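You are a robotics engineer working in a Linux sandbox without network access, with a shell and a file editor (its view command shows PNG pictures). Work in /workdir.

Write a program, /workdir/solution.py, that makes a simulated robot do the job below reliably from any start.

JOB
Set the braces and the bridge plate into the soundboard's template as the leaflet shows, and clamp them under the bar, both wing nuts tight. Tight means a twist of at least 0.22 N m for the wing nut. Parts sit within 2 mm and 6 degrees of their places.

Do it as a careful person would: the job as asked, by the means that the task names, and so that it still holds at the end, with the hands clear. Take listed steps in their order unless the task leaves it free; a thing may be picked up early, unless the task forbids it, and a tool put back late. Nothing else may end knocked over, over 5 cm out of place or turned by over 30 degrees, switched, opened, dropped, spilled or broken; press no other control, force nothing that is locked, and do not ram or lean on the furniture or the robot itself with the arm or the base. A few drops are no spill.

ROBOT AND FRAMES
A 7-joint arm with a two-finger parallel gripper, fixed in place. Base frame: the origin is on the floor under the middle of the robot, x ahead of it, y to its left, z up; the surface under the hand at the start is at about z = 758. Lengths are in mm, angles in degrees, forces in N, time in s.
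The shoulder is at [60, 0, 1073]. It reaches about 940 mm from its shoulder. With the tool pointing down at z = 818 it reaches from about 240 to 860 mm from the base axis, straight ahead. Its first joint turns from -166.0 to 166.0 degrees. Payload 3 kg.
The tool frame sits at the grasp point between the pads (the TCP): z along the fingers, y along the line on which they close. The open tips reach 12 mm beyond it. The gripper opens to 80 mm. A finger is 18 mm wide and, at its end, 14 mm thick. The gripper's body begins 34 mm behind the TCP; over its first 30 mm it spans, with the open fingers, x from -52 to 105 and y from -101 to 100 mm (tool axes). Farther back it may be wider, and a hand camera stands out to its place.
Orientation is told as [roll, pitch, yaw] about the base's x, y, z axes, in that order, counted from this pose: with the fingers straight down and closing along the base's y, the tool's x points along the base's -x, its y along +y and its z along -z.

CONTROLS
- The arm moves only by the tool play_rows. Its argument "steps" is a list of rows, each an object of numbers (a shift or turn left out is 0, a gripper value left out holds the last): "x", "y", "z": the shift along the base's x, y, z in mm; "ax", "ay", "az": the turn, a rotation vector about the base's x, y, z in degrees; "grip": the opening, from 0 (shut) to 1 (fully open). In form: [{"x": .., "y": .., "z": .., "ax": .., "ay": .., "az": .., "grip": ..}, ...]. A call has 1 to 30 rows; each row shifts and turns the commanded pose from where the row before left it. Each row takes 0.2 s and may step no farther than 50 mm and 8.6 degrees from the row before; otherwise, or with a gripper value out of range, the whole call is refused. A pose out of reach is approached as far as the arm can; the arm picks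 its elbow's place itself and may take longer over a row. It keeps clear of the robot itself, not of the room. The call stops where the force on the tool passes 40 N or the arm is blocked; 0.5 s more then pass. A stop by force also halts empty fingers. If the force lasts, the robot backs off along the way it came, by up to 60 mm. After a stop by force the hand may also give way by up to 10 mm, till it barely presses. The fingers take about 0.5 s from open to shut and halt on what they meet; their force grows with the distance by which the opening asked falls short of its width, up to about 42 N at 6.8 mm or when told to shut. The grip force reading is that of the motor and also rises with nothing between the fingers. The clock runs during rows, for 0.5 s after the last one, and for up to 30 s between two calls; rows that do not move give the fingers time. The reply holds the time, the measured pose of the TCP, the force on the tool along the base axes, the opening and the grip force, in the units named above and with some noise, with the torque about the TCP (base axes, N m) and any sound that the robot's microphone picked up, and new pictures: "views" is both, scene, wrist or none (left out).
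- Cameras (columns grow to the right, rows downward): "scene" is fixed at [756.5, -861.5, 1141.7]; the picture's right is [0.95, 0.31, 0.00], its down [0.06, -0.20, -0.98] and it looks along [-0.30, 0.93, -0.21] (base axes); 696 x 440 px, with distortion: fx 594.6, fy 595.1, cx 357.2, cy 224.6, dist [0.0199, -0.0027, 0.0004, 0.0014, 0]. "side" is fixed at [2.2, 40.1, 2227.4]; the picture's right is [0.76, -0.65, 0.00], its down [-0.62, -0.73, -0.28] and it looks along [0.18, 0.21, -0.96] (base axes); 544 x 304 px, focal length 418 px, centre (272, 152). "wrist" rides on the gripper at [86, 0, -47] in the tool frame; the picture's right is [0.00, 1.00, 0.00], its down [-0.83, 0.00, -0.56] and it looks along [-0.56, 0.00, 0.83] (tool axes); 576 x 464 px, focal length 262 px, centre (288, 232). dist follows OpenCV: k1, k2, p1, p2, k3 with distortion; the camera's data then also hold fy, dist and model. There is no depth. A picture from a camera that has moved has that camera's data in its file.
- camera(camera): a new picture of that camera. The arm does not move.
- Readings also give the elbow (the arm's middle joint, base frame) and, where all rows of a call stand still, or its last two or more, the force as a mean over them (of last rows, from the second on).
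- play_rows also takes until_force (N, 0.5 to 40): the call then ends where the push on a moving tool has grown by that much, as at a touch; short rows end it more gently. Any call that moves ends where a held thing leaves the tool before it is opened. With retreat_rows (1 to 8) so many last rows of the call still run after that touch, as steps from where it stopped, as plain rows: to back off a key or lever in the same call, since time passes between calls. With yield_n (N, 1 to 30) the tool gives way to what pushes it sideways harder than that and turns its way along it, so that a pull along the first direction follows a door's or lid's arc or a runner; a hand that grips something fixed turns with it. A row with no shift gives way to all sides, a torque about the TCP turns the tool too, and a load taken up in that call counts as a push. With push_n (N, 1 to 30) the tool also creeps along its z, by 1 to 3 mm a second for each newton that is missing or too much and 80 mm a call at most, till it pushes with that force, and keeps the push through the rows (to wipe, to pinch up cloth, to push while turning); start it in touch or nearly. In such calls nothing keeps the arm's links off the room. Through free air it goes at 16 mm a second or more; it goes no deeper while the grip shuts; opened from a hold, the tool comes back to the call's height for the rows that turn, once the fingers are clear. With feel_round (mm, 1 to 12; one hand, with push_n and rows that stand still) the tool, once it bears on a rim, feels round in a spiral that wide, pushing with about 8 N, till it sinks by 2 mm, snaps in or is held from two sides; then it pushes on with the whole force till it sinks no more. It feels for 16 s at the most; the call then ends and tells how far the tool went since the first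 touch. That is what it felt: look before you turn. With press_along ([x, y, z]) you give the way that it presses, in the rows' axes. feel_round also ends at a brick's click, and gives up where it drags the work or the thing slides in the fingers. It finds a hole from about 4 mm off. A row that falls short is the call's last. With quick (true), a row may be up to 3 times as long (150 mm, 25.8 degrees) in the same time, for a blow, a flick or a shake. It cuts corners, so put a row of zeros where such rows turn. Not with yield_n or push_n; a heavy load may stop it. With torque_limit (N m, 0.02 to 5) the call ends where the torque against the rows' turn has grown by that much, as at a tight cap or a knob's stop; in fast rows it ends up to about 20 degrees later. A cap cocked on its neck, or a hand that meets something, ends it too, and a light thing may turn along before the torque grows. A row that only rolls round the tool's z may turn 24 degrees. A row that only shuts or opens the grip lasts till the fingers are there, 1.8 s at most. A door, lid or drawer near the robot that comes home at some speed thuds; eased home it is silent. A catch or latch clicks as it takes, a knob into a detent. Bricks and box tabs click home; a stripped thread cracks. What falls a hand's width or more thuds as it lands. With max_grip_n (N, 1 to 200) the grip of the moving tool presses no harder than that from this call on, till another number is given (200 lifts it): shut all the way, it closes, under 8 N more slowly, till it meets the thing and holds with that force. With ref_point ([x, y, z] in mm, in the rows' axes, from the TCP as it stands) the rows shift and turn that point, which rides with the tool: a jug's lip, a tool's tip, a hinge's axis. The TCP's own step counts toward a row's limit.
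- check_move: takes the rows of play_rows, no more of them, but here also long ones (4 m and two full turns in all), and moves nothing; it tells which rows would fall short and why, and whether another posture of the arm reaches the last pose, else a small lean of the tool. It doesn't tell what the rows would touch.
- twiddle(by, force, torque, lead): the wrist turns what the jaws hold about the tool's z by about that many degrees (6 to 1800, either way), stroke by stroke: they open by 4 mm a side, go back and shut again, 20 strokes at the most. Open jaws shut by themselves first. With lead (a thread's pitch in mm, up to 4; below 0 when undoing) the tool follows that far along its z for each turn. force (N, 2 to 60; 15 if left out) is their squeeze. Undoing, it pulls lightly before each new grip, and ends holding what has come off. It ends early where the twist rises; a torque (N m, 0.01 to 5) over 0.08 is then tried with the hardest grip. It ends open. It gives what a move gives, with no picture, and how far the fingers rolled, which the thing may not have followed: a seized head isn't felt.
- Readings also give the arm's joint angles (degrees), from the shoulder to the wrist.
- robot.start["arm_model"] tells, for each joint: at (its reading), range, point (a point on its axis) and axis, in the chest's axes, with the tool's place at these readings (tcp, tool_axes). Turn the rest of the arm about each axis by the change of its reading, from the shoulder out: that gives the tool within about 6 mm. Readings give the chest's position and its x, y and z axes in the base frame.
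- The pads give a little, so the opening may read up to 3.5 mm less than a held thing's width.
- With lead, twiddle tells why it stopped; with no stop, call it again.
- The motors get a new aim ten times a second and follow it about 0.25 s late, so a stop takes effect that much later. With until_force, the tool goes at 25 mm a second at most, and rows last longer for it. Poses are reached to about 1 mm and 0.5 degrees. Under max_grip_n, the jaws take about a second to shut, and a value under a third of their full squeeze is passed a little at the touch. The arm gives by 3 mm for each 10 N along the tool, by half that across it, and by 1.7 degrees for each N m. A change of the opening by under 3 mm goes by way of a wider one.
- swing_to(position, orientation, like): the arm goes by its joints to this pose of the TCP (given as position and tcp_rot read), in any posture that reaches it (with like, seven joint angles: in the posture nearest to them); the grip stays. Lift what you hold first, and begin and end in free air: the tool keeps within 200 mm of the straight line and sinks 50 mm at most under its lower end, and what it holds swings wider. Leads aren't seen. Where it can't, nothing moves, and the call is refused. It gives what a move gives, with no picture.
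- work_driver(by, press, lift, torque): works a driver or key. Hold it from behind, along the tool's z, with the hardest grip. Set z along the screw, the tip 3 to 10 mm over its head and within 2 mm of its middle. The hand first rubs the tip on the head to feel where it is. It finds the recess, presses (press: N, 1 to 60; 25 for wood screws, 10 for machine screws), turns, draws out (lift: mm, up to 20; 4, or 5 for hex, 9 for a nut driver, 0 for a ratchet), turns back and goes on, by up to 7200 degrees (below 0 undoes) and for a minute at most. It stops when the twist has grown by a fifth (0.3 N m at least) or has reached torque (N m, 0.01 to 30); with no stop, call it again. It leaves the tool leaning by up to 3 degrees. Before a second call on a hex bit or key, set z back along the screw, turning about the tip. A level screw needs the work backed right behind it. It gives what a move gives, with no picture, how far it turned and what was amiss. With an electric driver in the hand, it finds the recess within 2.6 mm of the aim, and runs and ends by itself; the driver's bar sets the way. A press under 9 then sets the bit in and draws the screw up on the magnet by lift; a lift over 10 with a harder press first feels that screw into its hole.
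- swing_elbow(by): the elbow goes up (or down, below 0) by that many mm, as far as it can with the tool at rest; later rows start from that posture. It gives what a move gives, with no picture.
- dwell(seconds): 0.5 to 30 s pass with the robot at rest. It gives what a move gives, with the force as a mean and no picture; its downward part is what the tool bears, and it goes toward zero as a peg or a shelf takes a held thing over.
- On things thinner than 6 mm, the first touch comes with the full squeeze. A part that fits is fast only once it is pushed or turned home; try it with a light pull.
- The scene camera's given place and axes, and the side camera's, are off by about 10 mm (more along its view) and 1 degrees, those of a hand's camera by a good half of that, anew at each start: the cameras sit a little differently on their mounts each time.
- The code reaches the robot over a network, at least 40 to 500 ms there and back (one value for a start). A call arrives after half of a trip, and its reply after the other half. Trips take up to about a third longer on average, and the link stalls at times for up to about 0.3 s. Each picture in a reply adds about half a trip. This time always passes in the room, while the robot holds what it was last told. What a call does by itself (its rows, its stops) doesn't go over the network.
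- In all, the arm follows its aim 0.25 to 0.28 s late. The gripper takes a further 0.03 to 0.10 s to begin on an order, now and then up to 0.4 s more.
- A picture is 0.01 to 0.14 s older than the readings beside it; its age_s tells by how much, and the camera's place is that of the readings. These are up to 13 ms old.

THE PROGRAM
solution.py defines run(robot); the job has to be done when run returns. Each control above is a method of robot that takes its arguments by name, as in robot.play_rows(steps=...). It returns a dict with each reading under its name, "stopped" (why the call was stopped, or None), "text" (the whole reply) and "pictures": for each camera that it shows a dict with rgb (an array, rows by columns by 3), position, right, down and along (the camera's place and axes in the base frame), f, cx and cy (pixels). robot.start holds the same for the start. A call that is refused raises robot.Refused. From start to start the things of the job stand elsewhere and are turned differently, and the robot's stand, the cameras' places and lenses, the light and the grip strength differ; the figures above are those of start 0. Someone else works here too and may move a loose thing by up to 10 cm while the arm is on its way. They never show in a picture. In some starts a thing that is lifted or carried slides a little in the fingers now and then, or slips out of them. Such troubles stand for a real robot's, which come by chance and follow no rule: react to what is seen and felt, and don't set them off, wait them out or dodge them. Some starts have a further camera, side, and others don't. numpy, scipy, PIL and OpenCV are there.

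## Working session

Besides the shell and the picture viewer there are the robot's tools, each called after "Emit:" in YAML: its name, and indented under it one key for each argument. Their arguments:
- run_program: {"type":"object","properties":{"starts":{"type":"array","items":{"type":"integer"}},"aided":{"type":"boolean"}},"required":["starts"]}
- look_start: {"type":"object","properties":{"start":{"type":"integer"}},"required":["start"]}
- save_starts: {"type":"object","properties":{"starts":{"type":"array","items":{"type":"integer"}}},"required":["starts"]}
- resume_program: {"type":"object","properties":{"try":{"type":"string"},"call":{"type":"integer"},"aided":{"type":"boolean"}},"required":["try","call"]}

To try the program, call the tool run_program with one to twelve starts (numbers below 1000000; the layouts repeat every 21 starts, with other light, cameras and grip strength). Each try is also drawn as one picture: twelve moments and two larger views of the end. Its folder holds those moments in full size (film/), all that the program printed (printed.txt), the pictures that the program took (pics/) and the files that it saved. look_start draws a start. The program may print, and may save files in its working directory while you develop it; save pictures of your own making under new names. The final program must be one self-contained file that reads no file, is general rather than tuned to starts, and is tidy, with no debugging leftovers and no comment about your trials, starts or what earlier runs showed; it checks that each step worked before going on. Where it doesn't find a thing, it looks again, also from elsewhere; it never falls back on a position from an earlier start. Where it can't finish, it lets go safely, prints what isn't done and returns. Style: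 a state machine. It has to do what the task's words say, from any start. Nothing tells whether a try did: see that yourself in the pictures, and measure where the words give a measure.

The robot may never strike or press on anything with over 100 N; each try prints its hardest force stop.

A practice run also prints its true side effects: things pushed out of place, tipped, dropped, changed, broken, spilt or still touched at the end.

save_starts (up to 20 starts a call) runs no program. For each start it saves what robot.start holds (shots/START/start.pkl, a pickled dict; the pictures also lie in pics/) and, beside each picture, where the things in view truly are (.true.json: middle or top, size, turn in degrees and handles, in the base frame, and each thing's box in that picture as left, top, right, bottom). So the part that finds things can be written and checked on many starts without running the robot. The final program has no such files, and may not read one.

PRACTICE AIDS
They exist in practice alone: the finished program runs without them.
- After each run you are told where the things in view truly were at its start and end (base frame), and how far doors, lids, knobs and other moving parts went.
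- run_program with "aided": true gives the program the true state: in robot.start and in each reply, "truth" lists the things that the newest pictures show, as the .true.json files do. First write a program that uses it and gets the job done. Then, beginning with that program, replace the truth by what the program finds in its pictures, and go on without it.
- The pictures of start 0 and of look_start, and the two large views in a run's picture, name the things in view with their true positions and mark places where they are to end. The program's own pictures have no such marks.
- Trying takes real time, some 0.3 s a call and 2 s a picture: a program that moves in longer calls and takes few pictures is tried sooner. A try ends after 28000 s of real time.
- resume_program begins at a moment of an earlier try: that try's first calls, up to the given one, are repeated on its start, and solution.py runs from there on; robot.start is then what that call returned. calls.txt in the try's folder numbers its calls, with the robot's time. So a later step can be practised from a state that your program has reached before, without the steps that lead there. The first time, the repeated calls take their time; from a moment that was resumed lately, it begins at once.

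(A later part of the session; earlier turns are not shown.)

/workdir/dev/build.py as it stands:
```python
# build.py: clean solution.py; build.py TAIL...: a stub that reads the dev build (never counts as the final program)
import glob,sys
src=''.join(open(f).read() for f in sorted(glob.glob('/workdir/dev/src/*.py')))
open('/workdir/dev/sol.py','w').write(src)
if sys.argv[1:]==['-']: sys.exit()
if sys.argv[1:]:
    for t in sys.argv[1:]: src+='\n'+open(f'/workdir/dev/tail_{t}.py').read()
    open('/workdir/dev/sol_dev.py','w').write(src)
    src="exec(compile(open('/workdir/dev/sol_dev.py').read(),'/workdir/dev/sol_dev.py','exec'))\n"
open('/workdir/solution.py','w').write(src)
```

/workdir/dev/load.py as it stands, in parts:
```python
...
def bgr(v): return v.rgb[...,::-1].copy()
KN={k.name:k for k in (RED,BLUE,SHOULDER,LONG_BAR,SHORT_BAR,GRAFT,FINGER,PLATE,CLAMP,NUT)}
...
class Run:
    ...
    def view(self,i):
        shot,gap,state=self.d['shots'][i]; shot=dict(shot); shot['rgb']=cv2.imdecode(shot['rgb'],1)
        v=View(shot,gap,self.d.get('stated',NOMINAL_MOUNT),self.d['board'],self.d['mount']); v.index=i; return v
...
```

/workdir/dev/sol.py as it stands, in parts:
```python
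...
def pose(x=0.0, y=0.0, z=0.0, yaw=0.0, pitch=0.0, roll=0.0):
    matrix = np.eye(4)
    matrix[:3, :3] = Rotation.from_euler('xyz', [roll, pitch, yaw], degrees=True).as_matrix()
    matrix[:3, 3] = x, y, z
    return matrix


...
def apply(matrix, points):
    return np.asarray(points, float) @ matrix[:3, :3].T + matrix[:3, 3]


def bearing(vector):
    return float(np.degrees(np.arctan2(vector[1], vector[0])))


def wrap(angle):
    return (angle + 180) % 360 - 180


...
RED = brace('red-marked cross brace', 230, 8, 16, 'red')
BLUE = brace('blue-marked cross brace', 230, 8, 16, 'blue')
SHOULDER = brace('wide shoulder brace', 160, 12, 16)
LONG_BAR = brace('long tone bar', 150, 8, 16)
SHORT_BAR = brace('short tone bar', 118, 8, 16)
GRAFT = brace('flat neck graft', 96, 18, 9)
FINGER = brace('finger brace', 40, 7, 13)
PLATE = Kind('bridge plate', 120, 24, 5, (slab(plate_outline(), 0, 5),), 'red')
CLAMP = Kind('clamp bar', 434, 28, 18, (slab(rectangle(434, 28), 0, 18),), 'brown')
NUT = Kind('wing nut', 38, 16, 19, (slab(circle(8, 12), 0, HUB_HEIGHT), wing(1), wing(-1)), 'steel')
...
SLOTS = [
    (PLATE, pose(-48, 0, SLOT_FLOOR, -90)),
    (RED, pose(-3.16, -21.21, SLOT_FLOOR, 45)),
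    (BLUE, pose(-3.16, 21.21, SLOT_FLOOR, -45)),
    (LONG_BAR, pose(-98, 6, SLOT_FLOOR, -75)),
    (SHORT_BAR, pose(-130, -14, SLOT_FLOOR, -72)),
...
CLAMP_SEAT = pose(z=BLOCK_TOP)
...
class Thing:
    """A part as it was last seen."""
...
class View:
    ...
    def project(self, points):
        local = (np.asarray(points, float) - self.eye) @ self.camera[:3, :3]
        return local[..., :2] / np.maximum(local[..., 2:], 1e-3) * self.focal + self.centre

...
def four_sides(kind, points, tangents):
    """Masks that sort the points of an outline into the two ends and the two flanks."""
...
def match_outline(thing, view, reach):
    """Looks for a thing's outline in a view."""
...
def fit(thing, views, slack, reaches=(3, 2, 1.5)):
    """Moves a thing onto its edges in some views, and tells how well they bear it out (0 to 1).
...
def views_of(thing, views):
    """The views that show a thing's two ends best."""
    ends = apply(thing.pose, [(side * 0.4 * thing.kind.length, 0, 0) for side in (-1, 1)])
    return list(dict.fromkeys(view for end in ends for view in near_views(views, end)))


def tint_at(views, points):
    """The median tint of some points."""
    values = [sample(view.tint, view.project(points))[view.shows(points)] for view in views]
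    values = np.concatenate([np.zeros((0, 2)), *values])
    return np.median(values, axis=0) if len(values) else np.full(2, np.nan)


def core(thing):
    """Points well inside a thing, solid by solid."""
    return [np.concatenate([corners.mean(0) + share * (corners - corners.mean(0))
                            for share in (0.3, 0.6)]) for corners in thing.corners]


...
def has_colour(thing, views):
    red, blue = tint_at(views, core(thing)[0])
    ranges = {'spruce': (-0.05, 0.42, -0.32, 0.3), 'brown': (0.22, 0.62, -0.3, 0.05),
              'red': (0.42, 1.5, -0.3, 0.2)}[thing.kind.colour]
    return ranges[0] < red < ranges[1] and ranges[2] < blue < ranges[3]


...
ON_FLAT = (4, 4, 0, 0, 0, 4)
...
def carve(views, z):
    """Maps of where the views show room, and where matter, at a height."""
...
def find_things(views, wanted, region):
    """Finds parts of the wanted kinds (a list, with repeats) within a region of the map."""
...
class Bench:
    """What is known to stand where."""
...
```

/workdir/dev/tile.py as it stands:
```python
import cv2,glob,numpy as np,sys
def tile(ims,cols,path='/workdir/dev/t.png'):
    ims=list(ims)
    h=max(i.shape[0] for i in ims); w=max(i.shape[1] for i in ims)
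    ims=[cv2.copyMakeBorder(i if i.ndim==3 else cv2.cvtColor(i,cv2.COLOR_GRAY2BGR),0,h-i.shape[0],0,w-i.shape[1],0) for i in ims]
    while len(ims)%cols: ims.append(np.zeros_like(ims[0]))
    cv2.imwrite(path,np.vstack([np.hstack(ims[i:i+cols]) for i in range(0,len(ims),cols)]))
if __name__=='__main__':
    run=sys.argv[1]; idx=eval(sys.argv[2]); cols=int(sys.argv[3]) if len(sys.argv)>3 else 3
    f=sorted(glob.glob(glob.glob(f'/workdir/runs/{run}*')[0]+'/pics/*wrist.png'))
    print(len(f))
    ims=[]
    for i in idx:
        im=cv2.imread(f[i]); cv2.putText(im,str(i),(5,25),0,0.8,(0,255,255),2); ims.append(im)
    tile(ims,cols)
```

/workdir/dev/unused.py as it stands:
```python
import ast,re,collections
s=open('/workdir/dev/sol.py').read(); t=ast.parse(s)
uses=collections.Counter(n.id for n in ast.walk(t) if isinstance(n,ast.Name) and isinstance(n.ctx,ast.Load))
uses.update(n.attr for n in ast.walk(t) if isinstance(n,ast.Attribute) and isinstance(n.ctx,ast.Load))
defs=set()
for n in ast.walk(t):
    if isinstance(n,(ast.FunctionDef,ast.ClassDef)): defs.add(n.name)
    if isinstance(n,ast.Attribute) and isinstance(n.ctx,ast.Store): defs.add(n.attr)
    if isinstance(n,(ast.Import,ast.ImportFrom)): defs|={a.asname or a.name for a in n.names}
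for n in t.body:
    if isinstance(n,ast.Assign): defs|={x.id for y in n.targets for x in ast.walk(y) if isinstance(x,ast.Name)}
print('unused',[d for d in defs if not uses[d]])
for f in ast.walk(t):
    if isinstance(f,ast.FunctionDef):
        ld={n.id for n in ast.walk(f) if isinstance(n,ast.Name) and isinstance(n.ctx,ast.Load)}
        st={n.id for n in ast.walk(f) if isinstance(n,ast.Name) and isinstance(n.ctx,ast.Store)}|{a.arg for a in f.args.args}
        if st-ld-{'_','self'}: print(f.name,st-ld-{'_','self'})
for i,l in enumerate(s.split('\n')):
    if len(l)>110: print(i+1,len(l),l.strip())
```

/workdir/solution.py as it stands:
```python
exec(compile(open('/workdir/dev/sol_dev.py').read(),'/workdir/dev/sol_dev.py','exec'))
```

```bash
cd /workdir/dev && cat > /tmp/c.py <<'E'
import sys; sys.path.insert(0,'/workdir/dev')
from load import *
R=Run('062_start301'); views=[R.view(i) for i in range(1,13)]
B=Bench(views)
f0=sol.fit
def f(t,v,*a,**k):
    o=f0(t,v,*a,**k); print('fit',t.pose[:2,3].round(),round(bearing(t.pose[:3,0]),1),'->',o[0].pose[:2,3].round(),round(o[1],2),has_colour(o[0],v),tint_at(v,core(o[0])[0]),[x.index for x in v]); return o
sol.fit=f
print([t.pose[:2,3] for t in find_things(views,[CLAMP],B.region)])
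views2=[R.view(i) for i in range(58,69)]
print([t.pose[:2,3] for t in find_things(views2,[CLAMP],B.region)])
free,filled=carve(views,3)
im=np.dstack([B.region*80,free*120,filled*255]).astype(np.uint8)[::-1]
top=np.hstack([bgr(R.view(i)) for i in (4,6,10)]); top=cv2.resize(top,(1440,387))
cv2.imwrite('/workdir/dev/t.png',np.vstack([top,im[380:]]))
E
python3 /tmp/c.py; grep -c "not found" ../runs/05[7-9]*/printed.txt ../runs/06*/printed.txt | grep -v ":0"
```

```text
fit [  11. -175.] 0.5 -> [  10. -175.] 0.28 True [ 0.42546749 -0.10847569] [10, 1, 3, 6, 5]
[]
fit [  11. -175.] 0.4 -> [  11. -175.] 0.83 True [ 0.42176843 -0.09116566] [65, 62, 68, 67, 58]
[array([  10.89837272, -175.49433475])]
../runs/061_start296/printed.txt:1
../runs/062_start301/printed.txt:1
```

View /workdir/dev/t.png

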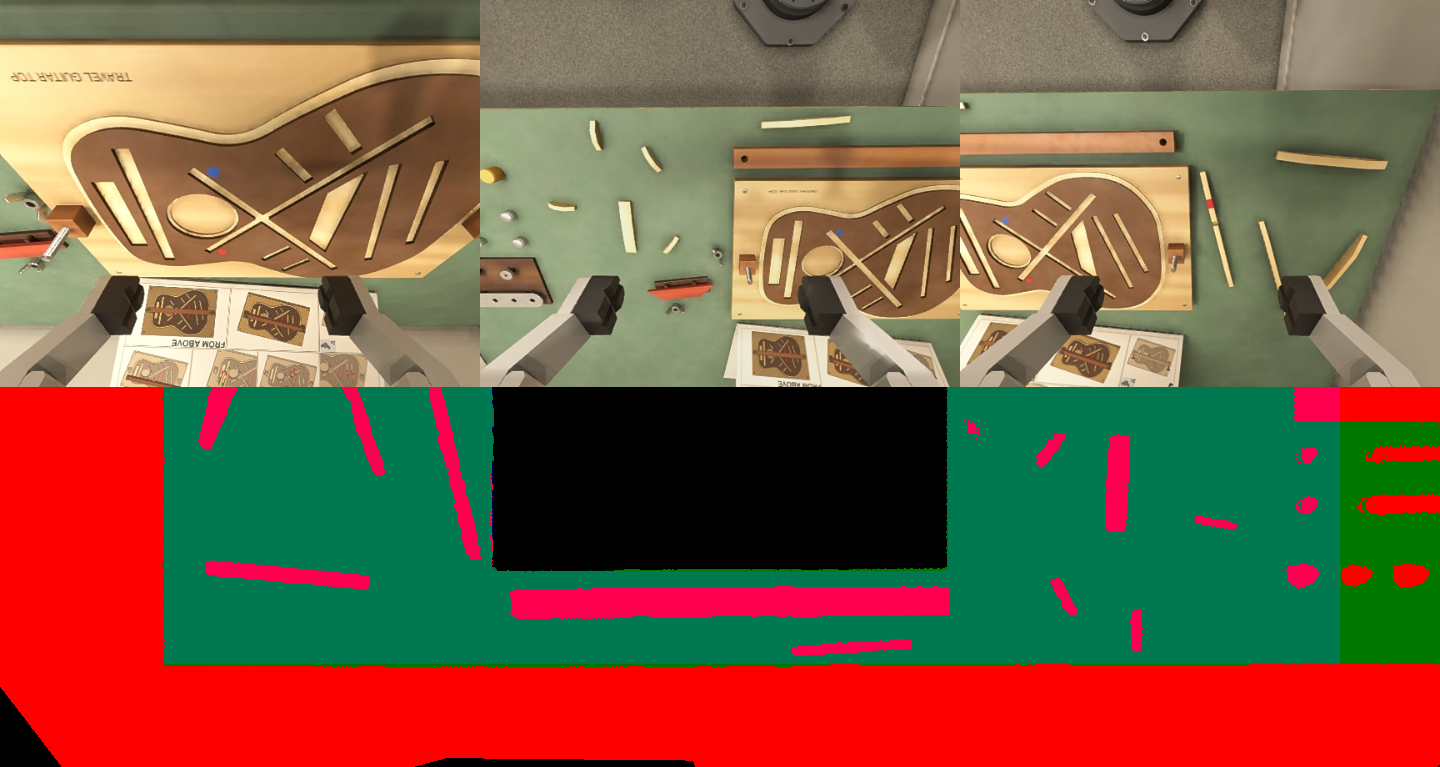

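```bash
cd /workdir/dev && cat > /tmp/c.py <<'E'
import sys,os; sys.path.insert(0,'/workdir/dev')
from load import *
def detail(t,views):
    for v in views:
        m=match_outline(t,v,3); d=np.sum((v.project(apply(t.pose,m.points))-m.pixels)*m.normals,1)
        print('  view',v.index,[ (int(s.sum()),round(float(np.median(d[s])),1)) if s.any() else None for s in four_sides(t.kind,m.points,m.tangents)])
for d in sorted(glob.glob('/workdir/runs/05[78]*')+glob.glob('/workdir/runs/06*')):
    R=Run(os.path.basename(d)); n=R.benches[0][4]; views=[R.view(i) for i in range(n-12,n)]
    th=[(k,p) for k,p in R.benches[0][1]]
    if not any(k==CLAMP.name for k,p in th): th.append((CLAMP.name,pose(11,-175,0,.5)))
    out=[]
    for k,p in th:
        t=Thing(KN[k],p)
        if t.kind is NUT: continue
        s,sup=fit(t,views_of(t,views),ON_FLAT); out.append((round(sup,2),k[:6]))
        if sup<0.5 and t.kind is CLAMP: detail(s,views_of(t,views))
    print(d[-12:],len(R.benches[0][1]),sorted(out)[:3],flush=True)
E
python3 /tmp/c.py
```

```text
057_start257 14 [(0.88, 'red-ma'), (0.9, 'short '), (0.91, 'bridge')]
057_start258 14 [(0.68, 'clamp '), (0.85, 'red-ma'), (0.88, 'bridge')]
057_start259 14 [(0.64, 'clamp '), (0.8, 'bridge'), (0.88, 'blue-m')]
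057_start260 14 [(0.58, 'bridge'), (0.78, 'finger'), (0.84, 'red-ma')]
057_start261 14 [(0.77, 'finger'), (0.81, 'finger'), (0.83, 'bridge')]
057_start262 14 [(0.89, 'blue-m'), (0.89, 'red-ma'), (0.91, 'finger')]
057_start263 14 [(0.75, 'short '), (0.76, 'clamp '), (0.86, 'blue-m')]
057_start264 14 [(0.72, 'short '), (0.76, 'long t'), (0.81, 'bridge')]
058_start265 14 [(0.52, 'finger'), (0.58, 'clamp '), (0.74, 'bridge')]
058_start266 14 [(0.64, 'clamp '), (0.82, 'bridge'), (0.9, 'blue-m')]
058_start267 14 [(0.79, 'bridge'), (0.87, 'blue-m'), (0.87, 'red-ma')]
058_start268 14 [(0.77, 'red-ma'), (0.78, 'clamp '), (0.82, 'finger')]
058_start269 14 [(0.83, 'bridge'), (0.91, 'long t'), (0.91, 'red-ma')]
058_start270 14 [(0.79, 'finger'), (0.82, 'bridge'), (0.87, 'finger')]
058_start271 14 [(0.87, 'red-ma'), (0.9, 'finger'), (0.91, 'bridge')]
058_start272 14 [(0.68, 'bridge'), (0.89, 'blue-m'), (0.89, 'red-ma')]
060_start279 14 [(0.87, 'long t'), (0.89, 'red-ma'), (0.91, 'blue-m')]
060_start285 14 [(0.81, 'wide s'), (0.88, 'finger'), (0.89, 'red-ma')]
060_start290 14 [(0.73, 'finger'), (0.81, 'clamp '), (0.9, 'bridge')]
061_start291 14 [(0.77, 'bridge'), (0.77, 'clamp '), (0.84, 'finger')]
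061_start296 14 [(0.7, 'bridge'), (0.8, 'clamp '), (0.85, 'long t')]
061_start300 14 [(0.68, 'bridge'), (0.78, 'red-ma'), (0.81, 'clamp ')]
  view 10 [None, (14, -2.6), (25, -0.9), (49, 0.3)]
  view 1 [(9, -0.1), (9, -1.3), (72, -0.2), (36, 0.0)]
  view 3 [(9, -0.4), None, (67, -0.4), (32, -0.8)]
  view 6 [(14, 0.6), None, (26, 0.1), (52, -0.2)]
  view 5 [(9, -0.5), None, (41, -0.4), (20, -0.7)]
062_start301 13 [(0.28, 'clamp '), (0.79, 'wide s'), (0.84, 'blue-m')]
062_start303 14 [(0.63, 'finger'), (0.75, 'finger'), (0.81, 'blue-m')]
062_start304 14 [(0.74, 'clamp '), (0.84, 'bridge'), (0.86, 'blue-m')]
062_start308 14 [(0.7, 'bridge'), (0.7, 'clamp '), (0.83, 'blue-m')]
062_start309 14 [(0.63, 'bridge'), (0.75, 'red-ma'), (0.87, 'blue-m')]
062_start312 14 [(0.88, 'finger'), (0.9, 'blue-m'), (0.9, 'red-ma')]
062_start313 14 [(0.85, 'clamp '), (0.86, 'finger'), (0.87, 'bridge')]
062_start314 14 [(0.65, 'clamp '), (0.89, 'red-ma'), (0.91, 'finger')]
```

```bash
cd /workdir && python3 dev/build.py && python3 dev/unused.py; cp solution.py dev/clean_ctx13.py; wc -l solution.py; grep -n "open(\|exec(\|pickle\|/workdir\|truth\|print(" solution.py; md5sum solution.py
```

```text
unused ['__init__']
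2258 solution.py
708:def footprint(point_sets, grow=0):
830:        cells = footprint(thing.corners, 3)
835:        cells = footprint(thing.corners)
1007:        self.surface &= ~footprint([FIXTURE[0].corners, stand], 2)
1014:            self.fixed[footprint([step])] = (depth + 3) / LEAFLET_SLOPE
1016:            self.fixed[footprint([solid.corners])] = solid.corners[:, 2].max()
1028:        known = footprint([c for thing in self.loose + self.rests for c in thing.corners], 9)
1033:        self.clutter &= ~footprint(thing.corners, 16)
1052:        return level | footprint(thing.corners, 4)
1059:                cells = footprint([corners])
1724:                print(f'{state.__name__}: {trouble}')
1731:            print('Not done:', ', '.join(undone))
1908:            print(f'The {kind.name} is not found.')
1960:    def reopen(self):
c80e6d20d2dc48800367293ae7e55bbc  solution.py
```

Emit:
run_program:
  starts: [315,316,317,318,319,320,321,322,323,324,325]

```text
start 315: the program ran to its end; ended at 1193 s after 573 calls; force stops 0; side effects: none; picture: runs/063_start315/film.png
truly, at the start (base frame, mm): red-marked cross brace middle [50.0, 692.0, 748.0], turned 46.0 degrees; blue-marked cross brace middle [96.0, 667.0, 748.0], turned 44.0 degrees; wide shoulder brace middle [-124.0, 664.0, 748.0], turned 97.0 degrees; long tone bar middle [70.0, 820.0, 748.0], turned 24.0 degrees; short tone bar middle [456.0, 236.0, 748.0], turned 22.0 degrees; finger brace middle [688.0, 307.0, 746.0], turned -51.0 degrees; finger brace middle [491.0, 25.0, 746.0], turned 92.0 degrees; finger brace middle [309.0, 169.0, 746.0], turned -50.0 degrees; finger brace middle [472.0, 167.0, 746.0], turned 54.0 degrees; flat neck graft middle [647.0, 97.0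, 744.0], turned -51.0 degrees; bridge plate middle [565.0, 300.0, 756.0], turned 66.0 degrees; clamp bar middle [80.0, 389.0, 749.0], turned -49.0 degrees; wing nut middle [434.0, 92.0, 750.0], turned 133.0 degrees; wing nut middle [668.0, 483.0, 750.0], turned 128.0 degrees
truly, at the end (base frame, mm): red-marked cross brace middle [270.0, 444.0, 768.0], turned 0.0 degrees; blue-marked cross brace middle [300.0, 473.0, 768.0], turned -90.0 degrees; wide shoulder brace middle [376.0, 367.0, 768.0], turned 45.0 degrees; long tone bar middle [221.0, 530.0, 768.0], turned -120.0 degrees; short tone bar middle [184.0, 538.0, 768.0], turned 63.0 degrees; finger brace middle [330.0, 503.0, 767.0], turned 0.0 degrees; finger brace middle [199.0, 412.0, 767.0], turned 91.0 degrees; finger brace middle [330.0, 543.0, 767.0], turned 0.0 degrees; finger brace middle [240.0, 412.0, 767.0], turned 90.0 degrees; flat neck graft middle [394.0, 348.0, 765.0], turned 45.0 degrees; bridge plate middle [253.0, 491.0, 763.0], turned -45.0 degrees; clamp bar middle [287.0, 457.0, 785.0], turned -45.0 degrees; wing nut middle [144.0, 599.0, 804.0], turned 2.0 degrees; wing nut middle [429.0, 313.0, 804.0], turned 151.0 degrees; leaflet middle [466.0, 706.0, 873.0], turned -37.0 degrees
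carry: the part has left the hand
take: the flat neck graft is not where it was

start 316: the program ran to its end; ended at 1067 s after 544 calls; force stops 0; side effects: none; picture: runs/063_start316/film.png
truly, at the start (base frame, mm): red-marked cross brace middle [273.0, 600.0, 748.0], turned 52.0 degrees; blue-marked cross brace middle [130.0, 540.0, 748.0], turned -133.0 degrees; wide shoulder brace middle [121.0, 602.0, 748.0], turned -129.0 degrees; long tone bar middle [163.0, 776.0, 748.0], turned 137.0 degrees; short tone bar middle [552.0, 115.0, 748.0], turned 53.0 degrees; finger brace middle [519.0, 136.0, 746.0], turned 66.0 degrees; finger brace middle [606.0, -13.0, 746.0], turned 64.0 degrees; finger brace middle [670.0, 135.0, 746.0], turned 0.0 degrees; finger brace middle [659.0, 17.0, 746.0], turned 94.0 degrees; flat neck graft middle [584.0, 62.0, 744.0], turned -106.0 degrees; bridge plate middle [795.0, 252.0, 756.0], turned 8.0 degrees; clamp bar middle [262.0, 284.0, 749.0], turned 140.0 degrees; wing nut middle [771.0, 76.0, 750.0], turned 143.0 degrees; wing nut middle [645.0, -42.0, 750.0], turned -83.0 degrees; leaflet middle [578.0, 650.0, 873.0], turned -41.0 degrees
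truly, at the end (base frame, mm): red-marked cross brace middle [410.0, 373.0, 768.0], turned 0.0 degrees; blue-marked cross brace middle [441.0, 403.0, 768.0], turned -90.0 degrees; wide shoulder brace middle [516.0, 296.0, 768.0], turned 45.0 degrees; long tone bar middle [363.0, 459.0, 768.0], turned 60.0 degrees; short tone bar middle [325.0, 467.0, 768.0], turned 63.0 degrees; finger brace middle [380.0, 341.0, 767.0], turned 90.0 degrees; finger brace middle [472.0, 433.0, 767.0], turned 180.0 degrees; finger brace middle [472.0, 473.0, 767.0], turned 0.0 degrees; finger brace middle [341.0, 342.0, 767.0], turned 90.0 degrees; flat neck graft middle [535.0, 277.0, 765.0], turned -135.0 degrees; bridge plate middle [394.0, 420.0, 763.0], turned -45.0 degrees; clamp bar middle [429.0, 386.0, 785.0], turned 135.0 degrees; wing nut middle [285.0, 528.0, 804.0], turned -10.0 degrees; wing nut middle [571.0, 243.0, 804.0], turned -87.0 degrees; leaflet middle [578.0, 650.0, 873.0], turned -41.0 degrees

start 317: the program ran to its end; ended at 1057 s after 574 calls; force stops 0; side effects: none; picture: runs/063_start317/film.png
truly, at the start (base frame, mm): red-marked cross brace middle [640.0, 418.0, 748.0], turned 179.0 degrees; blue-marked cross brace middle [678.0, 443.0, 748.0], turned 0.0 degrees; wide shoulder brace middle [552.0, 533.0, 748.0], turned -179.0 degrees; long tone bar middle [516.0, 632.0, 748.0], turned 38.0 degrees; short tone bar middle [499.0, -169.0, 748.0], turned -79.0 degrees; finger brace middle [591.0, -112.0, 746.0], turned 98.0 degrees; finger brace middle [558.0, -298.0, 746.0], turned -74.0 degrees; finger brace middle [437.0, -214.0, 746.0], turned 167.0 degrees; finger brace middle [821.0, -32.0, 746.0], turned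 143.0 degrees; flat neck graft middle [486.0, -334.0, 744.0], turned -48.0 degrees; bridge plate middle [808.0, -135.0, 756.0], turned -8.0 degrees; clamp bar middle [434.0, 166.0, 749.0], turned -85.0 degrees; wing nut middle [561.0, -241.0, 750.0], turned 110.0 degrees; wing nut middle [617.0, -330.0, 750.0], turned 140.0 degrees; tone knob middle [475.0, -410.0, 749.0], turned -90.0 degrees; volume knob middle [475.0, -463.0, 749.0], turned -90.0 degrees
truly, at the end (base frame, mm): red-marked cross brace middle [604.0, 174.0, 768.0], turned -45.0 degrees; blue-marked cross brace middle [646.0, 174.0, 768.0], turned -135.0 degrees; wide shoulder brace middle [625.0, 44.0, 768.0], turned 0.0 degrees; long tone bar middle [631.0, 269.0, 768.0], turned 15.0 degrees; short tone bar middle [611.0, 300.0, 768.0], turned 18.0 degrees; finger brace middle [718.0, 201.0, 767.0], turned 135.0 degrees; finger brace middle [689.0, 173.0, 767.0], turned -45.0 degrees; finger brace middle [532.0, 201.0, 767.0], turned -135.0 degrees; finger brace middle [561.0, 173.0, 767.0], turned -135.0 degrees; flat neck graft middle [625.0, 18.0, 765.0], turned 0.0 degrees; bridge plate middle [625.0, 218.0, 763.0], turned -90.0 degrees; clamp bar middle [625.0, 171.0, 785.0], turned -90.0 degrees; wing nut middle [625.0, 372.0, 804.0], turned -128.0 degrees; wing nut middle [625.0, -32.0, 804.0], turned -129.0 degrees; leaflet middle [924.0, 248.0, 873.0], turned -86.0 degrees
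The clamp bar is not found.

start 318: the program ran to its end; ended at 1009 s after 576 calls; force stops 2, the hardest at 40 N; side effects: none; picture: runs/063_start318/film.png
truly, at the start (base frame, mm): red-marked cross brace middle [192.0, 593.0, 748.0], turned 43.0 degrees; blue-marked cross brace middle [185.0, 660.0, 748.0], turned 51.0 degrees; wide shoulder brace middle [166.0, 721.0, 748.0], turned 33.0 degrees; long tone bar middle [138.0, 816.0, 748.0], turned 45.0 degrees; short tone bar middle [556.0, 190.0, 748.0], turned 47.0 degrees; finger brace middle [468.0, 105.0, 746.0], turned 104.0 degrees; finger brace middle [576.0, 32.0, 746.0], turned -154.0 degrees; finger brace middle [607.0, 121.0, 746.0], turned -155.0 degrees; finger brace middle [751.0, 103.0, 746.0], turned 154.0 degrees; flat neck graft middle [531.0, 217.0, 744.0], turned -127.0 degrees; bridge plate middle [691.0, 193.0, 756.0], turned 41.0 degrees; clamp bar middle [286.0, 314.0, 749.0], turned -43.0 degrees; wing nut middle [732.0, 410.0, 750.0], turned 38.0 degrees; wing nut middle [819.0, 241.0, 750.0], turned -17.0 degrees
truly, at the end (base frame, mm): red-marked cross brace middle [410.0, 443.0, 768.0], turned 0.0 degrees; blue-marked cross brace middle [440.0, 473.0, 768.0], turned -90.0 degrees; wide shoulder brace middle [517.0, 366.0, 768.0], turned 45.0 degrees; long tone bar middle [363.0, 529.0, 768.0], turned 60.0 degrees; short tone bar middle [326.0, 537.0, 768.0], turned 63.0 degrees; finger brace middle [381.0, 412.0, 767.0], turned 90.0 degrees; finger brace middle [341.0, 413.0, 767.0], turned -90.0 degrees; finger brace middle [471.0, 503.0, 767.0], turned -180.0 degrees; finger brace middle [471.0, 543.0, 767.0], turned -180.0 degrees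; flat neck graft middle [536.0, 348.0, 765.0], turned -135.0 degrees; bridge plate middle [394.0, 490.0, 763.0], turned -45.0 degrees; clamp bar middle [428.0, 456.0, 785.0], turned -45.0 degrees; wing nut middle [285.0, 599.0, 804.0], turned 121.0 degrees; wing nut middle [571.0, 313.0, 804.0], turned 115.0 degrees
take: the finger brace is not where it was

start 319: the program ran to its end; ended at 1039 s after 549 calls; force stops 0; side effects: none; picture: runs/063_start319/film.png
truly, at the start (base frame, mm): red-marked cross brace middle [187.0, 668.0, 748.0], turned 44.0 degrees; blue-marked cross brace middle [162.0, 698.0, 748.0], turned 41.0 degrees; wide shoulder brace middle [115.0, 797.0, 748.0], turned 72.0 degrees; long tone bar middle [15.0, 644.0, 748.0], turned -129.0 degrees; short tone bar middle [701.0, 92.0, 748.0], turned -48.0 degrees; finger brace middle [727.0, 352.0, 746.0], turned 174.0 degrees; finger brace middle [681.0, 531.0, 746.0], turned -144.0 degrees; finger brace middle [504.0, 146.0, 746.0], turned -13.0 degrees; finger brace middle [493.0, 198.0, 746.0], turned 41.0 degrees; flat neck graft middle [594.0, 100.0, 744.0], turned -37.0 degrees; bridge plate middle [629.0, 272.0, 756.0], turned 59.0 degrees; clamp bar middle [245.0, 369.0, 749.0], turned -43.0 degrees; wing nut middle [756.0, 418.0, 750.0], turned -138.0 degrees; wing nut middle [409.0, 169.0, 750.0], turned 18.0 degrees; tone knob middle [697.0, -25.0, 749.0], turned -45.0 degrees; bridge plate rest middle [629.0, 272.0, 747.0], turned -31.0 degrees
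truly, at the end (base frame, mm): red-marked cross brace middle [375.0, 478.0, 768.0], turned 0.0 degrees; blue-marked cross brace middle [405.0, 509.0, 768.0], turned -90.0 degrees; wide shoulder brace middle [482.0, 402.0, 768.0], turned 45.0 degrees; long tone bar middle [327.0, 566.0, 768.0], turned -120.0 degrees; short tone bar middle [291.0, 574.0, 768.0], turned 63.0 degrees; finger brace middle [305.0, 447.0, 767.0], turned -90.0 degrees; finger brace middle [345.0, 447.0, 767.0], turned -90.0 degrees; finger brace middle [437.0, 538.0, 767.0], turned 0.0 degrees; finger brace middle [436.0, 578.0, 767.0], turned 0.0 degrees; flat neck graft middle [500.0, 383.0, 765.0], turned 45.0 degrees; bridge plate middle [358.0, 525.0, 763.0], turned -45.0 degrees; clamp bar middle [392.0, 492.0, 785.0], turned -45.0 degrees; wing nut middle [535.0, 349.0, 804.0], turned -47.0 degrees; wing nut middle [250.0, 634.0, 804.0], turned 140.0 degrees; leaflet middle [520.0, 768.0, 873.0], turned -32.0 degrees

start 320: the program ran to its end; ended at 1164 s after 649 calls; force stops 0; side effects: none; picture: runs/063_start320/film.png
truly, at the start (base frame, mm): red-marked cross brace middle [702.0, 397.0, 748.0], turned -7.0 degrees; blue-marked cross brace middle [515.0, 440.0, 748.0], turned 0.0 degrees; wide shoulder brace middle [394.0, 480.0, 748.0], turned -5.0 degrees; long tone bar middle [390.0, 534.0, 748.0], turned 13.0 degrees; short tone bar middle [668.0, -264.0, 748.0], turned 140.0 degrees; finger brace middle [540.0, -362.0, 746.0], turned -109.0 degrees; finger brace middle [473.0, -375.0, 746.0], turned 95.0 degrees; finger brace middle [426.0, -382.0, 746.0], turned -61.0 degrees; finger brace middle [550.0, -216.0, 746.0], turned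 -95.0 degrees; flat neck graft middle [398.0, -276.0, 744.0], turned -43.0 degrees; bridge plate middle [481.0, -253.0, 756.0], turned 3.0 degrees; clamp bar middle [348.0, 0.0, 749.0], turned 85.0 degrees; wing nut middle [572.0, -158.0, 750.0], turned 81.0 degrees; wing nut middle [308.0, -283.0, 750.0], turned 118.0 degrees; bridge plate rest middle [481.0, -253.0, 747.0], turned -87.0 degrees; tailpiece cap nut middle [445.0, -465.0, 746.0], turned -90.0 degrees
truly, at the end (base frame, mm): red-marked cross brace middle [504.0, 123.0, 768.0], turned -45.0 degrees; blue-marked cross brace middle [546.0, 124.0, 768.0], turned -135.0 degrees; wide shoulder brace middle [525.0, -6.0, 768.0], turned 0.0 degrees; long tone bar middle [531.0, 218.0, 768.0], turned -165.0 degrees; short tone bar middle [511.0, 250.0, 768.0], turned -162.0 degrees; finger brace middle [433.0, 151.0, 767.0], turned -135.0 degrees; finger brace middle [617.0, 151.0, 767.0], turned 135.0 degrees; finger brace middle [590.0, 122.0, 767.0], turned -45.0 degrees; finger brace middle [461.0, 122.0, 767.0], turned -135.0 degrees; flat neck graft middle [525.0, -34.0, 765.0], turned 0.0 degrees; bridge plate middle [525.0, 168.0, 763.0], turned -90.0 degrees; clamp bar middle [525.0, 120.0, 785.0], turned 90.0 degrees; wing nut middle [525.0, 322.0, 804.0], turned 148.0 degrees; wing nut middle [525.0, -82.0, 804.0], turned -91.0 degrees; leaflet middle [838.0, 82.0, 873.0], turned -92.0 degrees
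carry: the part has left the hand
carry: the part has left the hand
carry: the part has left the hand

start 321: the program ran to its end; ended at 880 s after 518 calls; force stops 0; side effects: none; picture: runs/063_start321/film.png
truly, at the start (base frame, mm): red-marked cross brace middle [670.0, -154.0, 748.0], turned -43.0 degrees; blue-marked cross brace middle [682.0, -102.0, 748.0], turned 137.0 degrees; wide shoulder brace middle [734.0, -107.0, 748.0], turned -47.0 degrees; long tone bar middle [717.0, 30.0, 748.0], turned -178.0 degrees; short tone bar middle [126.0, -457.0, 748.0], turned -90.0 degrees; finger brace middle [254.0, -277.0, 746.0], turned -74.0 degrees; finger brace middle [160.0, -372.0, 746.0], turned 91.0 degrees; finger brace middle [138.0, -559.0, 746.0], turned -153.0 degrees; finger brace middle [1.0, -626.0, 746.0], turned -90.0 degrees; flat neck graft middle [181.0, -627.0, 744.0], turned -160.0 degrees; bridge plate middle [297.0, -708.0, 756.0], turned -19.0 degrees; clamp bar middle [430.0, -106.0, 749.0], turned 40.0 degrees; wing nut middle [285.0, -572.0, 750.0], turned 61.0 degrees; wing nut middle [233.0, -670.0, 750.0], turned -171.0 degrees
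truly, at the end (base frame, mm): red-marked cross brace middle [444.0, -340.0, 768.0], turned -90.0 degrees; blue-marked cross brace middle [474.0, -370.0, 768.0], turned 180.0 degrees; wide shoulder brace middle [367.0, -447.0, 768.0], turned -45.0 degrees; long tone bar middle [529.0, -292.0, 768.0], turned 150.0 degrees; short tone bar middle [538.0, -255.0, 768.0], turned -27.0 degrees; finger brace middle [503.0, -401.0, 767.0], turned -90.0 degrees; finger brace middle [412.0, -310.0, 767.0], turned -179.0 degrees; finger brace middle [543.0, -401.0, 767.0], turned -90.0 degrees; finger brace middle [413.0, -270.0, 767.0], turned 0.0 degrees; flat neck graft middle [347.0, -465.0, 765.0], turned 135.0 degrees; bridge plate middle [490.0, -323.0, 763.0], turned -135.0 degrees; clamp bar middle [455.0, -357.0, 785.0], turned 45.0 degrees; wing nut middle [313.0, -500.0, 804.0], turned 34.0 degrees; wing nut middle [599.0, -214.0, 804.0], turned -109.0 degrees; leaflet middle [698.0, -495.0, 873.0], turned -134.0 degrees
seat: the flat neck graft is not between the fingers
recover: the part has left the hand

start 322: the program ran to its end; ended at 1193 s after 600 calls; force stops 0; side effects: none; picture: runs/063_start322/film.png
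truly, at the start (base frame, mm): red-marked cross brace middle [293.0, 635.0, 748.0], turned -121.0 degrees; blue-marked cross brace middle [276.0, 766.0, 748.0], turned 64.0 degrees; wide shoulder brace middle [89.0, 657.0, 748.0], turned -51.0 degrees; long tone bar middle [189.0, 836.0, 748.0], turned 23.0 degrees; short tone bar middle [435.0, 207.0, 748.0], turned 138.0 degrees; finger brace middle [780.0, 38.0, 746.0], turned 125.0 degrees; finger brace middle [648.0, 17.0, 746.0], turned -135.0 degrees; finger brace middle [715.0, 206.0, 746.0], turned 7.0 degrees; finger brace middle [621.0, 92.0, 746.0], turned 74.0 degrees; flat neck graft middle [739.0, 135.0, 744.0], turned 42.0 degrees; bridge plate middle [775.0, 283.0, 756.0], turned 52.0 degrees; clamp bar middle [382.0, 325.0, 749.0], turned -45.0 degrees; wing nut middle [823.0, 309.0, 750.0], turned -35.0 degrees; wing nut middle [672.0, 275.0, 750.0], turned 68.0 degrees
truly, at the end (base frame, mm): red-marked cross brace middle [481.0, 443.0, 768.0], turned 0.0 degrees; blue-marked cross brace middle [511.0, 473.0, 768.0], turned -90.0 degrees; wide shoulder brace middle [587.0, 367.0, 768.0], turned -135.0 degrees; long tone bar middle [434.0, 530.0, 768.0], turned 60.0 degrees; short tone bar middle [397.0, 539.0, 768.0], turned 63.0 degrees; finger brace middle [542.0, 544.0, 767.0], turned 180.0 degrees; finger brace middle [411.0, 412.0, 767.0], turned -90.0 degrees; finger brace middle [542.0, 503.0, 767.0], turned 0.0 degrees; finger brace middle [451.0, 413.0, 767.0], turned 90.0 degrees; flat neck graft middle [607.0, 347.0, 765.0], turned 45.0 degrees; bridge plate middle [465.0, 490.0, 763.0], turned -45.0 degrees; clamp bar middle [498.0, 455.0, 785.0], turned -45.0 degrees; wing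 nut middle [641.0, 313.0, 804.0], turned 89.0 degrees; wing nut middle [356.0, 599.0, 804.0], turned 101.0 degrees; leaflet middle [721.0, 652.0, 873.0], turned -53.0 degrees
take: the flat neck graft is not between the fingers

start 323: the program ran to its end; ended at 1112 s after 575 calls; force stops 2, the hardest at 40 N; side effects: none; picture: runs/063_start323/film.png
truly, at the start (base frame, mm): red-marked cross brace middle [172.0, 613.0, 748.0], turned -140.0 degrees; blue-marked cross brace middle [135.0, 646.0, 748.0], turned 39.0 degrees; wide shoulder brace middle [158.0, 801.0, 748.0], turned -164.0 degrees; long tone bar middle [20.0, 741.0, 748.0], turned 102.0 degrees; short tone bar middle [564.0, 168.0, 748.0], turned 135.0 degrees; finger brace middle [698.0, 172.0, 746.0], turned -79.0 degrees; finger brace middle [714.0, 383.0, 746.0], turned -115.0 degrees; finger brace middle [656.0, 92.0, 746.0], turned -23.0 degrees; finger brace middle [524.0, 103.0, 746.0], turned -152.0 degrees; flat neck graft middle [581.0, 42.0, 744.0], turned 20.0 degrees; bridge plate middle [609.0, 260.0, 756.0], turned 34.0 degrees; clamp bar middle [233.0, 322.0, 749.0], turned -44.0 degrees; wing nut middle [786.0, 240.0, 750.0], turned 26.0 degrees; wing nut middle [418.0, 139.0, 750.0], turned 124.0 degrees; leaflet middle [574.0, 655.0, 873.0], turned -55.0 degrees
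truly, at the end (base frame, mm): red-marked cross brace middle [340.0, 444.0, 768.0], turned 0.0 degrees; blue-marked cross brace middle [370.0, 474.0, 768.0], turned -90.0 degrees; wide shoulder brace middle [446.0, 367.0, 768.0], turned 45.0 degrees; long tone bar middle [292.0, 529.0, 768.0], turned 60.0 degrees; short tone bar middle [255.0, 538.0, 768.0], turned 63.0 degrees; finger brace middle [401.0, 504.0, 767.0], turned 0.0 degrees; finger brace middle [310.0, 413.0, 767.0], turned -91.0 degrees; finger brace middle [401.0, 543.0, 767.0], turned 0.0 degrees; finger brace middle [270.0, 413.0, 767.0], turned -90.0 degrees; flat neck graft middle [465.0, 348.0, 765.0], turned 45.0 degrees; bridge plate middle [323.0, 490.0, 763.0], turned -44.0 degrees; clamp bar middle [356.0, 456.0, 785.0], turned -45.0 degrees; wing nut middle [500.0, 313.0, 804.0], turned 37.0 degrees; wing nut middle [214.0, 599.0, 804.0], turned 133.0 degrees; leaflet middle [574.0, 655.0, 873.0], turned -55.0 degrees
take: the wing nut is not where it was

start 324: the program ran to its end; ended at 1297 s after 666 calls; force stops 0; side effects: none; picture: runs/063_start324/film.png
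truly, at the start (base frame, mm): red-marked cross brace middle [183.0, 468.0, 748.0], turned -130.0 degrees; blue-marked cross brace middle [145.0, 488.0, 748.0], turned 47.0 degrees; wide shoulder brace middle [167.0, 582.0, 748.0], turned 46.0 degrees; long tone bar middle [36.0, 514.0, 748.0], turned 38.0 degrees; short tone bar middle [621.0, 82.0, 748.0], turned 54.0 degrees; finger brace middle [525.0, 62.0, 746.0], turned -178.0 degrees; finger brace middle [708.0, 324.0, 746.0], turned 6.0 degrees; finger brace middle [625.0, 175.0, 746.0], turned 26.0 degrees; finger brace middle [579.0, -84.0, 746.0], turned 137.0 degrees; flat neck graft middle [732.0, 14.0, 744.0], turned -131.0 degrees; bridge plate middle [752.0, 161.0, 756.0], turned 55.0 degrees; clamp bar middle [325.0, 158.0, 749.0], turned -42.0 degrees; wing nut middle [784.0, -49.0, 750.0], turned 158.0 degrees; wing nut middle [621.0, -132.0, 750.0], turned -61.0 degrees
truly, at the end (base frame, mm): red-marked cross brace middle [411.0, 302.0, 768.0], turned 0.0 degrees; blue-marked cross brace middle [441.0, 332.0, 768.0], turned -90.0 degrees; wide shoulder brace middle [517.0, 226.0, 768.0], turned 45.0 degrees; long tone bar middle [363.0, 389.0, 768.0], turned 60.0 degrees; short tone bar middle [326.0, 397.0, 768.0], turned 63.0 degrees; finger brace middle [471.0, 362.0, 767.0], turned 0.0 degrees; finger brace middle [340.0, 271.0, 767.0], turned 89.0 degrees; finger brace middle [380.0, 270.0, 767.0], turned 90.0 degrees; finger brace middle [472.0, 402.0, 767.0], turned -180.0 degrees; flat neck graft middle [536.0, 206.0, 765.0], turned -135.0 degrees; bridge plate middle [393.0, 349.0, 763.0], turned -45.0 degrees; clamp bar middle [429.0, 315.0, 785.0], turned -45.0 degrees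; wing nut middle [571.0, 172.0, 804.0], turned -69.0 degrees; wing nut middle [285.0, 457.0, 804.0], turned -26.0 degrees
carry: the part has left the hand
carry: the part has left the hand

start 325: the program ran to its end; ended at 1046 s after 556 calls; force stops 0; side effects: none; picture: runs/063_start325/film.png
truly, at the start (base frame, mm): red-marked cross brace middle [219.0, 539.0, 748.0], turned 42.0 degrees; blue-marked cross brace middle [115.0, 646.0, 748.0], turned 42.0 degrees; wide shoulder brace middle [217.0, 650.0, 748.0], turned 68.0 degrees; long tone bar middle [63.0, 720.0, 748.0], turned 176.0 degrees; short tone bar middle [853.0, 304.0, 748.0], turned 159.0 degrees; finger brace middle [530.0, 113.0, 746.0], turned -26.0 degrees; finger brace middle [818.0, 250.0, 746.0], turned 124.0 degrees; finger brace middle [631.0, 69.0, 746.0], turned 46.0 degrees; finger brace middle [683.0, 134.0, 746.0], turned 2.0 degrees; flat neck graft middle [729.0, -34.0, 744.0], turned 158.0 degrees; bridge plate middle [692.0, 208.0, 756.0], turned 52.0 degrees; clamp bar middle [319.0, 235.0, 749.0], turned -44.0 degrees; wing nut middle [570.0, 63.0, 750.0], turned -43.0 degrees; wing nut middle [619.0, 167.0, 750.0], turned 41.0 degrees
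truly, at the end (base frame, mm): red-marked cross brace middle [411.0, 372.0, 768.0], turned 0.0 degrees; blue-marked cross brace middle [441.0, 402.0, 768.0], turned -90.0 degrees; wide shoulder brace middle [516.0, 296.0, 768.0], turned 45.0 degrees; long tone bar middle [362.0, 459.0, 768.0], turned 60.0 degrees; short tone bar middle [326.0, 467.0, 768.0], turned 63.0 degrees; finger brace middle [472.0, 433.0, 767.0], turned 0.0 degrees; finger brace middle [381.0, 342.0, 767.0], turned 90.0 degrees; finger brace middle [341.0, 342.0, 767.0], turned 90.0 degrees; finger brace middle [472.0, 473.0, 767.0], turned 0.0 degrees; flat neck graft middle [536.0, 277.0, 765.0], turned -135.0 degrees; bridge plate middle [394.0, 419.0, 763.0], turned -45.0 degrees; clamp bar middle [428.0, 385.0, 785.0], turned -45.0 degrees; wing nut middle [285.0, 528.0, 804.0], turned 112.0 degrees; wing nut middle [571.0, 243.0, 804.0], turned 81.0 degrees; leaflet middle [626.0, 572.0, 873.0], turned -44.0 degrees
carry: the part has left the hand
```

```bash
cd /workdir; ls runs/063_start317 runs/063_start317/film | head -40; ls runs/063_start317/pics | head -5
```

```text
runs/063_start317:
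calls.txt
film
film.png
pics
printed.txt
solution.py

runs/063_start317/film:
00_0s.png
01_35s.png
02_73s.png
03_122s.png
04_181s.png
05_264s.png
06_335s.png
07_471s.png
08_652s.png
09_856s.png
10_951s.png
11_1057s.png
000_scene.json
000_scene.png
000_side.json
000_side.png
000_wrist.json
```

View /workdir/runs/063_start323/film.png

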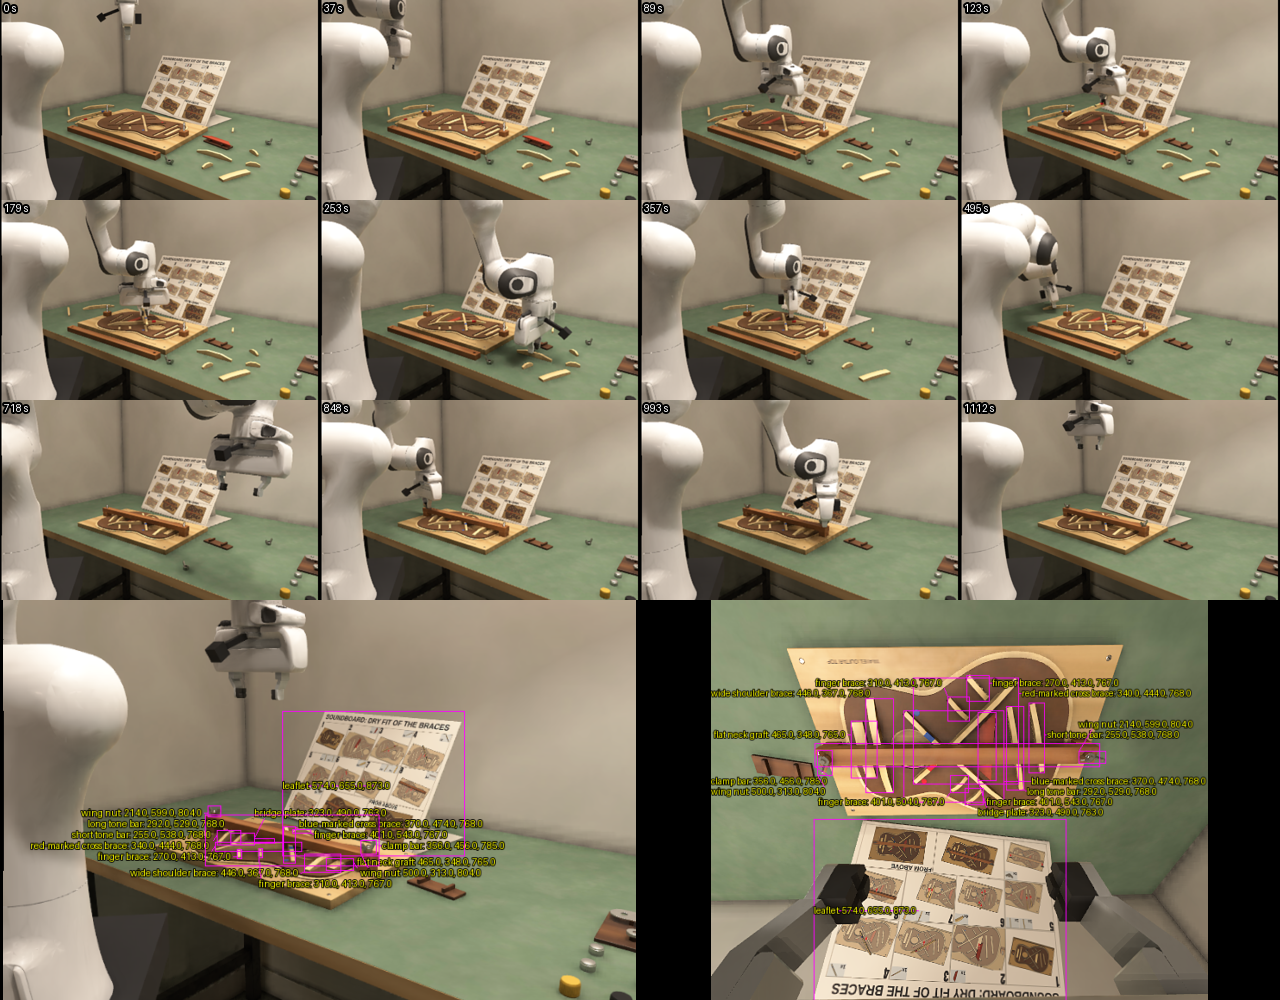

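```bash
cd /workdir/dev && cat > endcheck.py <<'E'
# end truth (red blue shoulder long short f f f f graft plate clamp nut nut) against the seats
from sol import *
import sys
for line in sys.stdin:
    s,rest=line.split(':'); v=np.array([list(map(float,p.split()+['0']))[:3] for p in rest.split(',')])
    a,b=v[12,:2],v[13,:2]; mid=(a+b)/2; ax=(a-b)*np.sign((a-b)@(v[9,:2]-mid)); B=pose(*mid,0,bearing(ax)); out=[]
    for k,(x,y,yaw) in zip([RED,BLUE,SHOULDER,LONG_BAR,SHORT_BAR,*[FINGER]*4,GRAFT,PLATE,CLAMP],v):
        p=inv(B)@pose(x,y,0,yaw)
        seat=min((q for kk,q in [*SLOTS,(CLAMP,CLAMP_SEAT)] if kk is k),key=lambda q:norm((q-p)[:2,3]))
        want={RED:45,BLUE:-45,PLATE:0}.get(k); d=bearing(p[:3,0])
        out.append((norm((seat-p)[:2,3]),abs(wrap(d-want)) if want is not None else abs(wrap(2*(d-bearing(seat[:3,0]))))/2,k.name))
    print(s,'worst %.1f mm (%s), %.1f deg'%(max(out)[0],max(out)[2],max(o[1] for o in out)))
E
python3 endcheck.py <<'E'
315:270 444 0,300 473 -90,376 367 45,221 530 -120,184 538 63,330 503 0,199 412 91,330 543 0,240 412 90,394 348 45,253 491 -45,287 457 -45,144 599,429 313
316:410 373 0,441 403 -90,516 296 45,363 459 60,325 467 63,380 341 90,472 433 180,472 473 0,341 342 90,535 277 -135,394 420 -45,429 386 135,285 528,571 243
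317:604 174 -45,646 174 -135,625 44 0,631 269 15,611 300 18,718 201 135,689 173 -45,532 201 -135,561 173 -135,625 18 0,625 218 -90,625 171 -90,625 372,625 -32
318:410 443 0,440 473 -90,517 366 45,363 529 60,326 537 63,381 412 90,341 413 -90,471 503 -180,471 543 -180,536 348 -135,394 490 -45,428 456 -45,285 599,571 313
319:375 478 0,405 509 -90,482 402 45,327 566 -120,291 574 63,305 447 -90,345 447 -90,437 538 0,436 578 0,500 383 45,358 525 -45,392 492 -45,535 349,250 634
320:504 123 -45,546 124 -135,525 -6 0,531 218 -165,511 250 -162,433 151 -135,617 151 135,590 122 -45,461 122 -135,525 -34 0,525 168 -90,525 120 90,525 322,525 -82
321:444 -340 -90,474 -370 180,367 -447 -45,529 -292 150,538 -255 -27,503 -401 -90,412 -310 -179,543 -401 -90,413 -270 0,347 -465 135,490 -323 -135,455 -357 45,313 -500,599 -214
322:481 443 0,511 473 -90,587 367 -135,434 530 60,397 539 63,542 544 180,411 412 -90,542 503 0,451 413 90,607 347 45,465 490 -45,498 455 -45,641 313,356 599
323:340 444 0,370 474 -90,446 367 45,292 529 60,255 538 63,401 504 0,310 413 -91,401 543 0,270 413 -90,465 348 45,323 490 -44,356 456 -45,500 313,214 599
324:411 302 0,441 332 -90,517 226 45,363 389 60,326 397 63,471 362 0,340 271 89,380 270 90,472 402 -180,536 206 -135,393 349 -45,429 315 -45,571 172,285 457
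325:411 372 0,441 402 -90,516 296 45,362 459 60,326 467 63,472 433 0,381 342 90,341 342 90,472 473 0,536 277 -135,394 419 -45,428 385 -45,285 528,571 243
E
for s in 318 323; do echo $s; grep -n -i "force on the tool passed\|limit" ../runs/063_start$s/calls.txt | cut -c1-220 | head -5; done; head -3 ../runs/063_start318/calls.txt | cut -c1-200
```

```text
315 worst 1.1 mm (clamp bar), 1.1 deg
316 worst 1.5 mm (flat neck graft), 0.1 deg
317 worst 1.1 mm (flat neck graft), 0.0 deg
318 worst 1.0 mm (short tone bar), 0.0 deg
319 worst 1.1 mm (long tone bar), 0.0 deg
320 worst 0.9 mm (flat neck graft), 0.0 deg
321 worst 1.0 mm (clamp bar), 1.0 deg
322 worst 1.1 mm (clamp bar), 0.1 deg
323 worst 1.0 mm (clamp bar), 1.0 deg
324 worst 1.2 mm (bridge plate), 1.1 deg
325 worst 1.4 mm (wide shoulder brace), 0.1 deg
318
323
1 2.2 s play_rows
2 3.0 s play_rows
3 5.8 s play_rows
```

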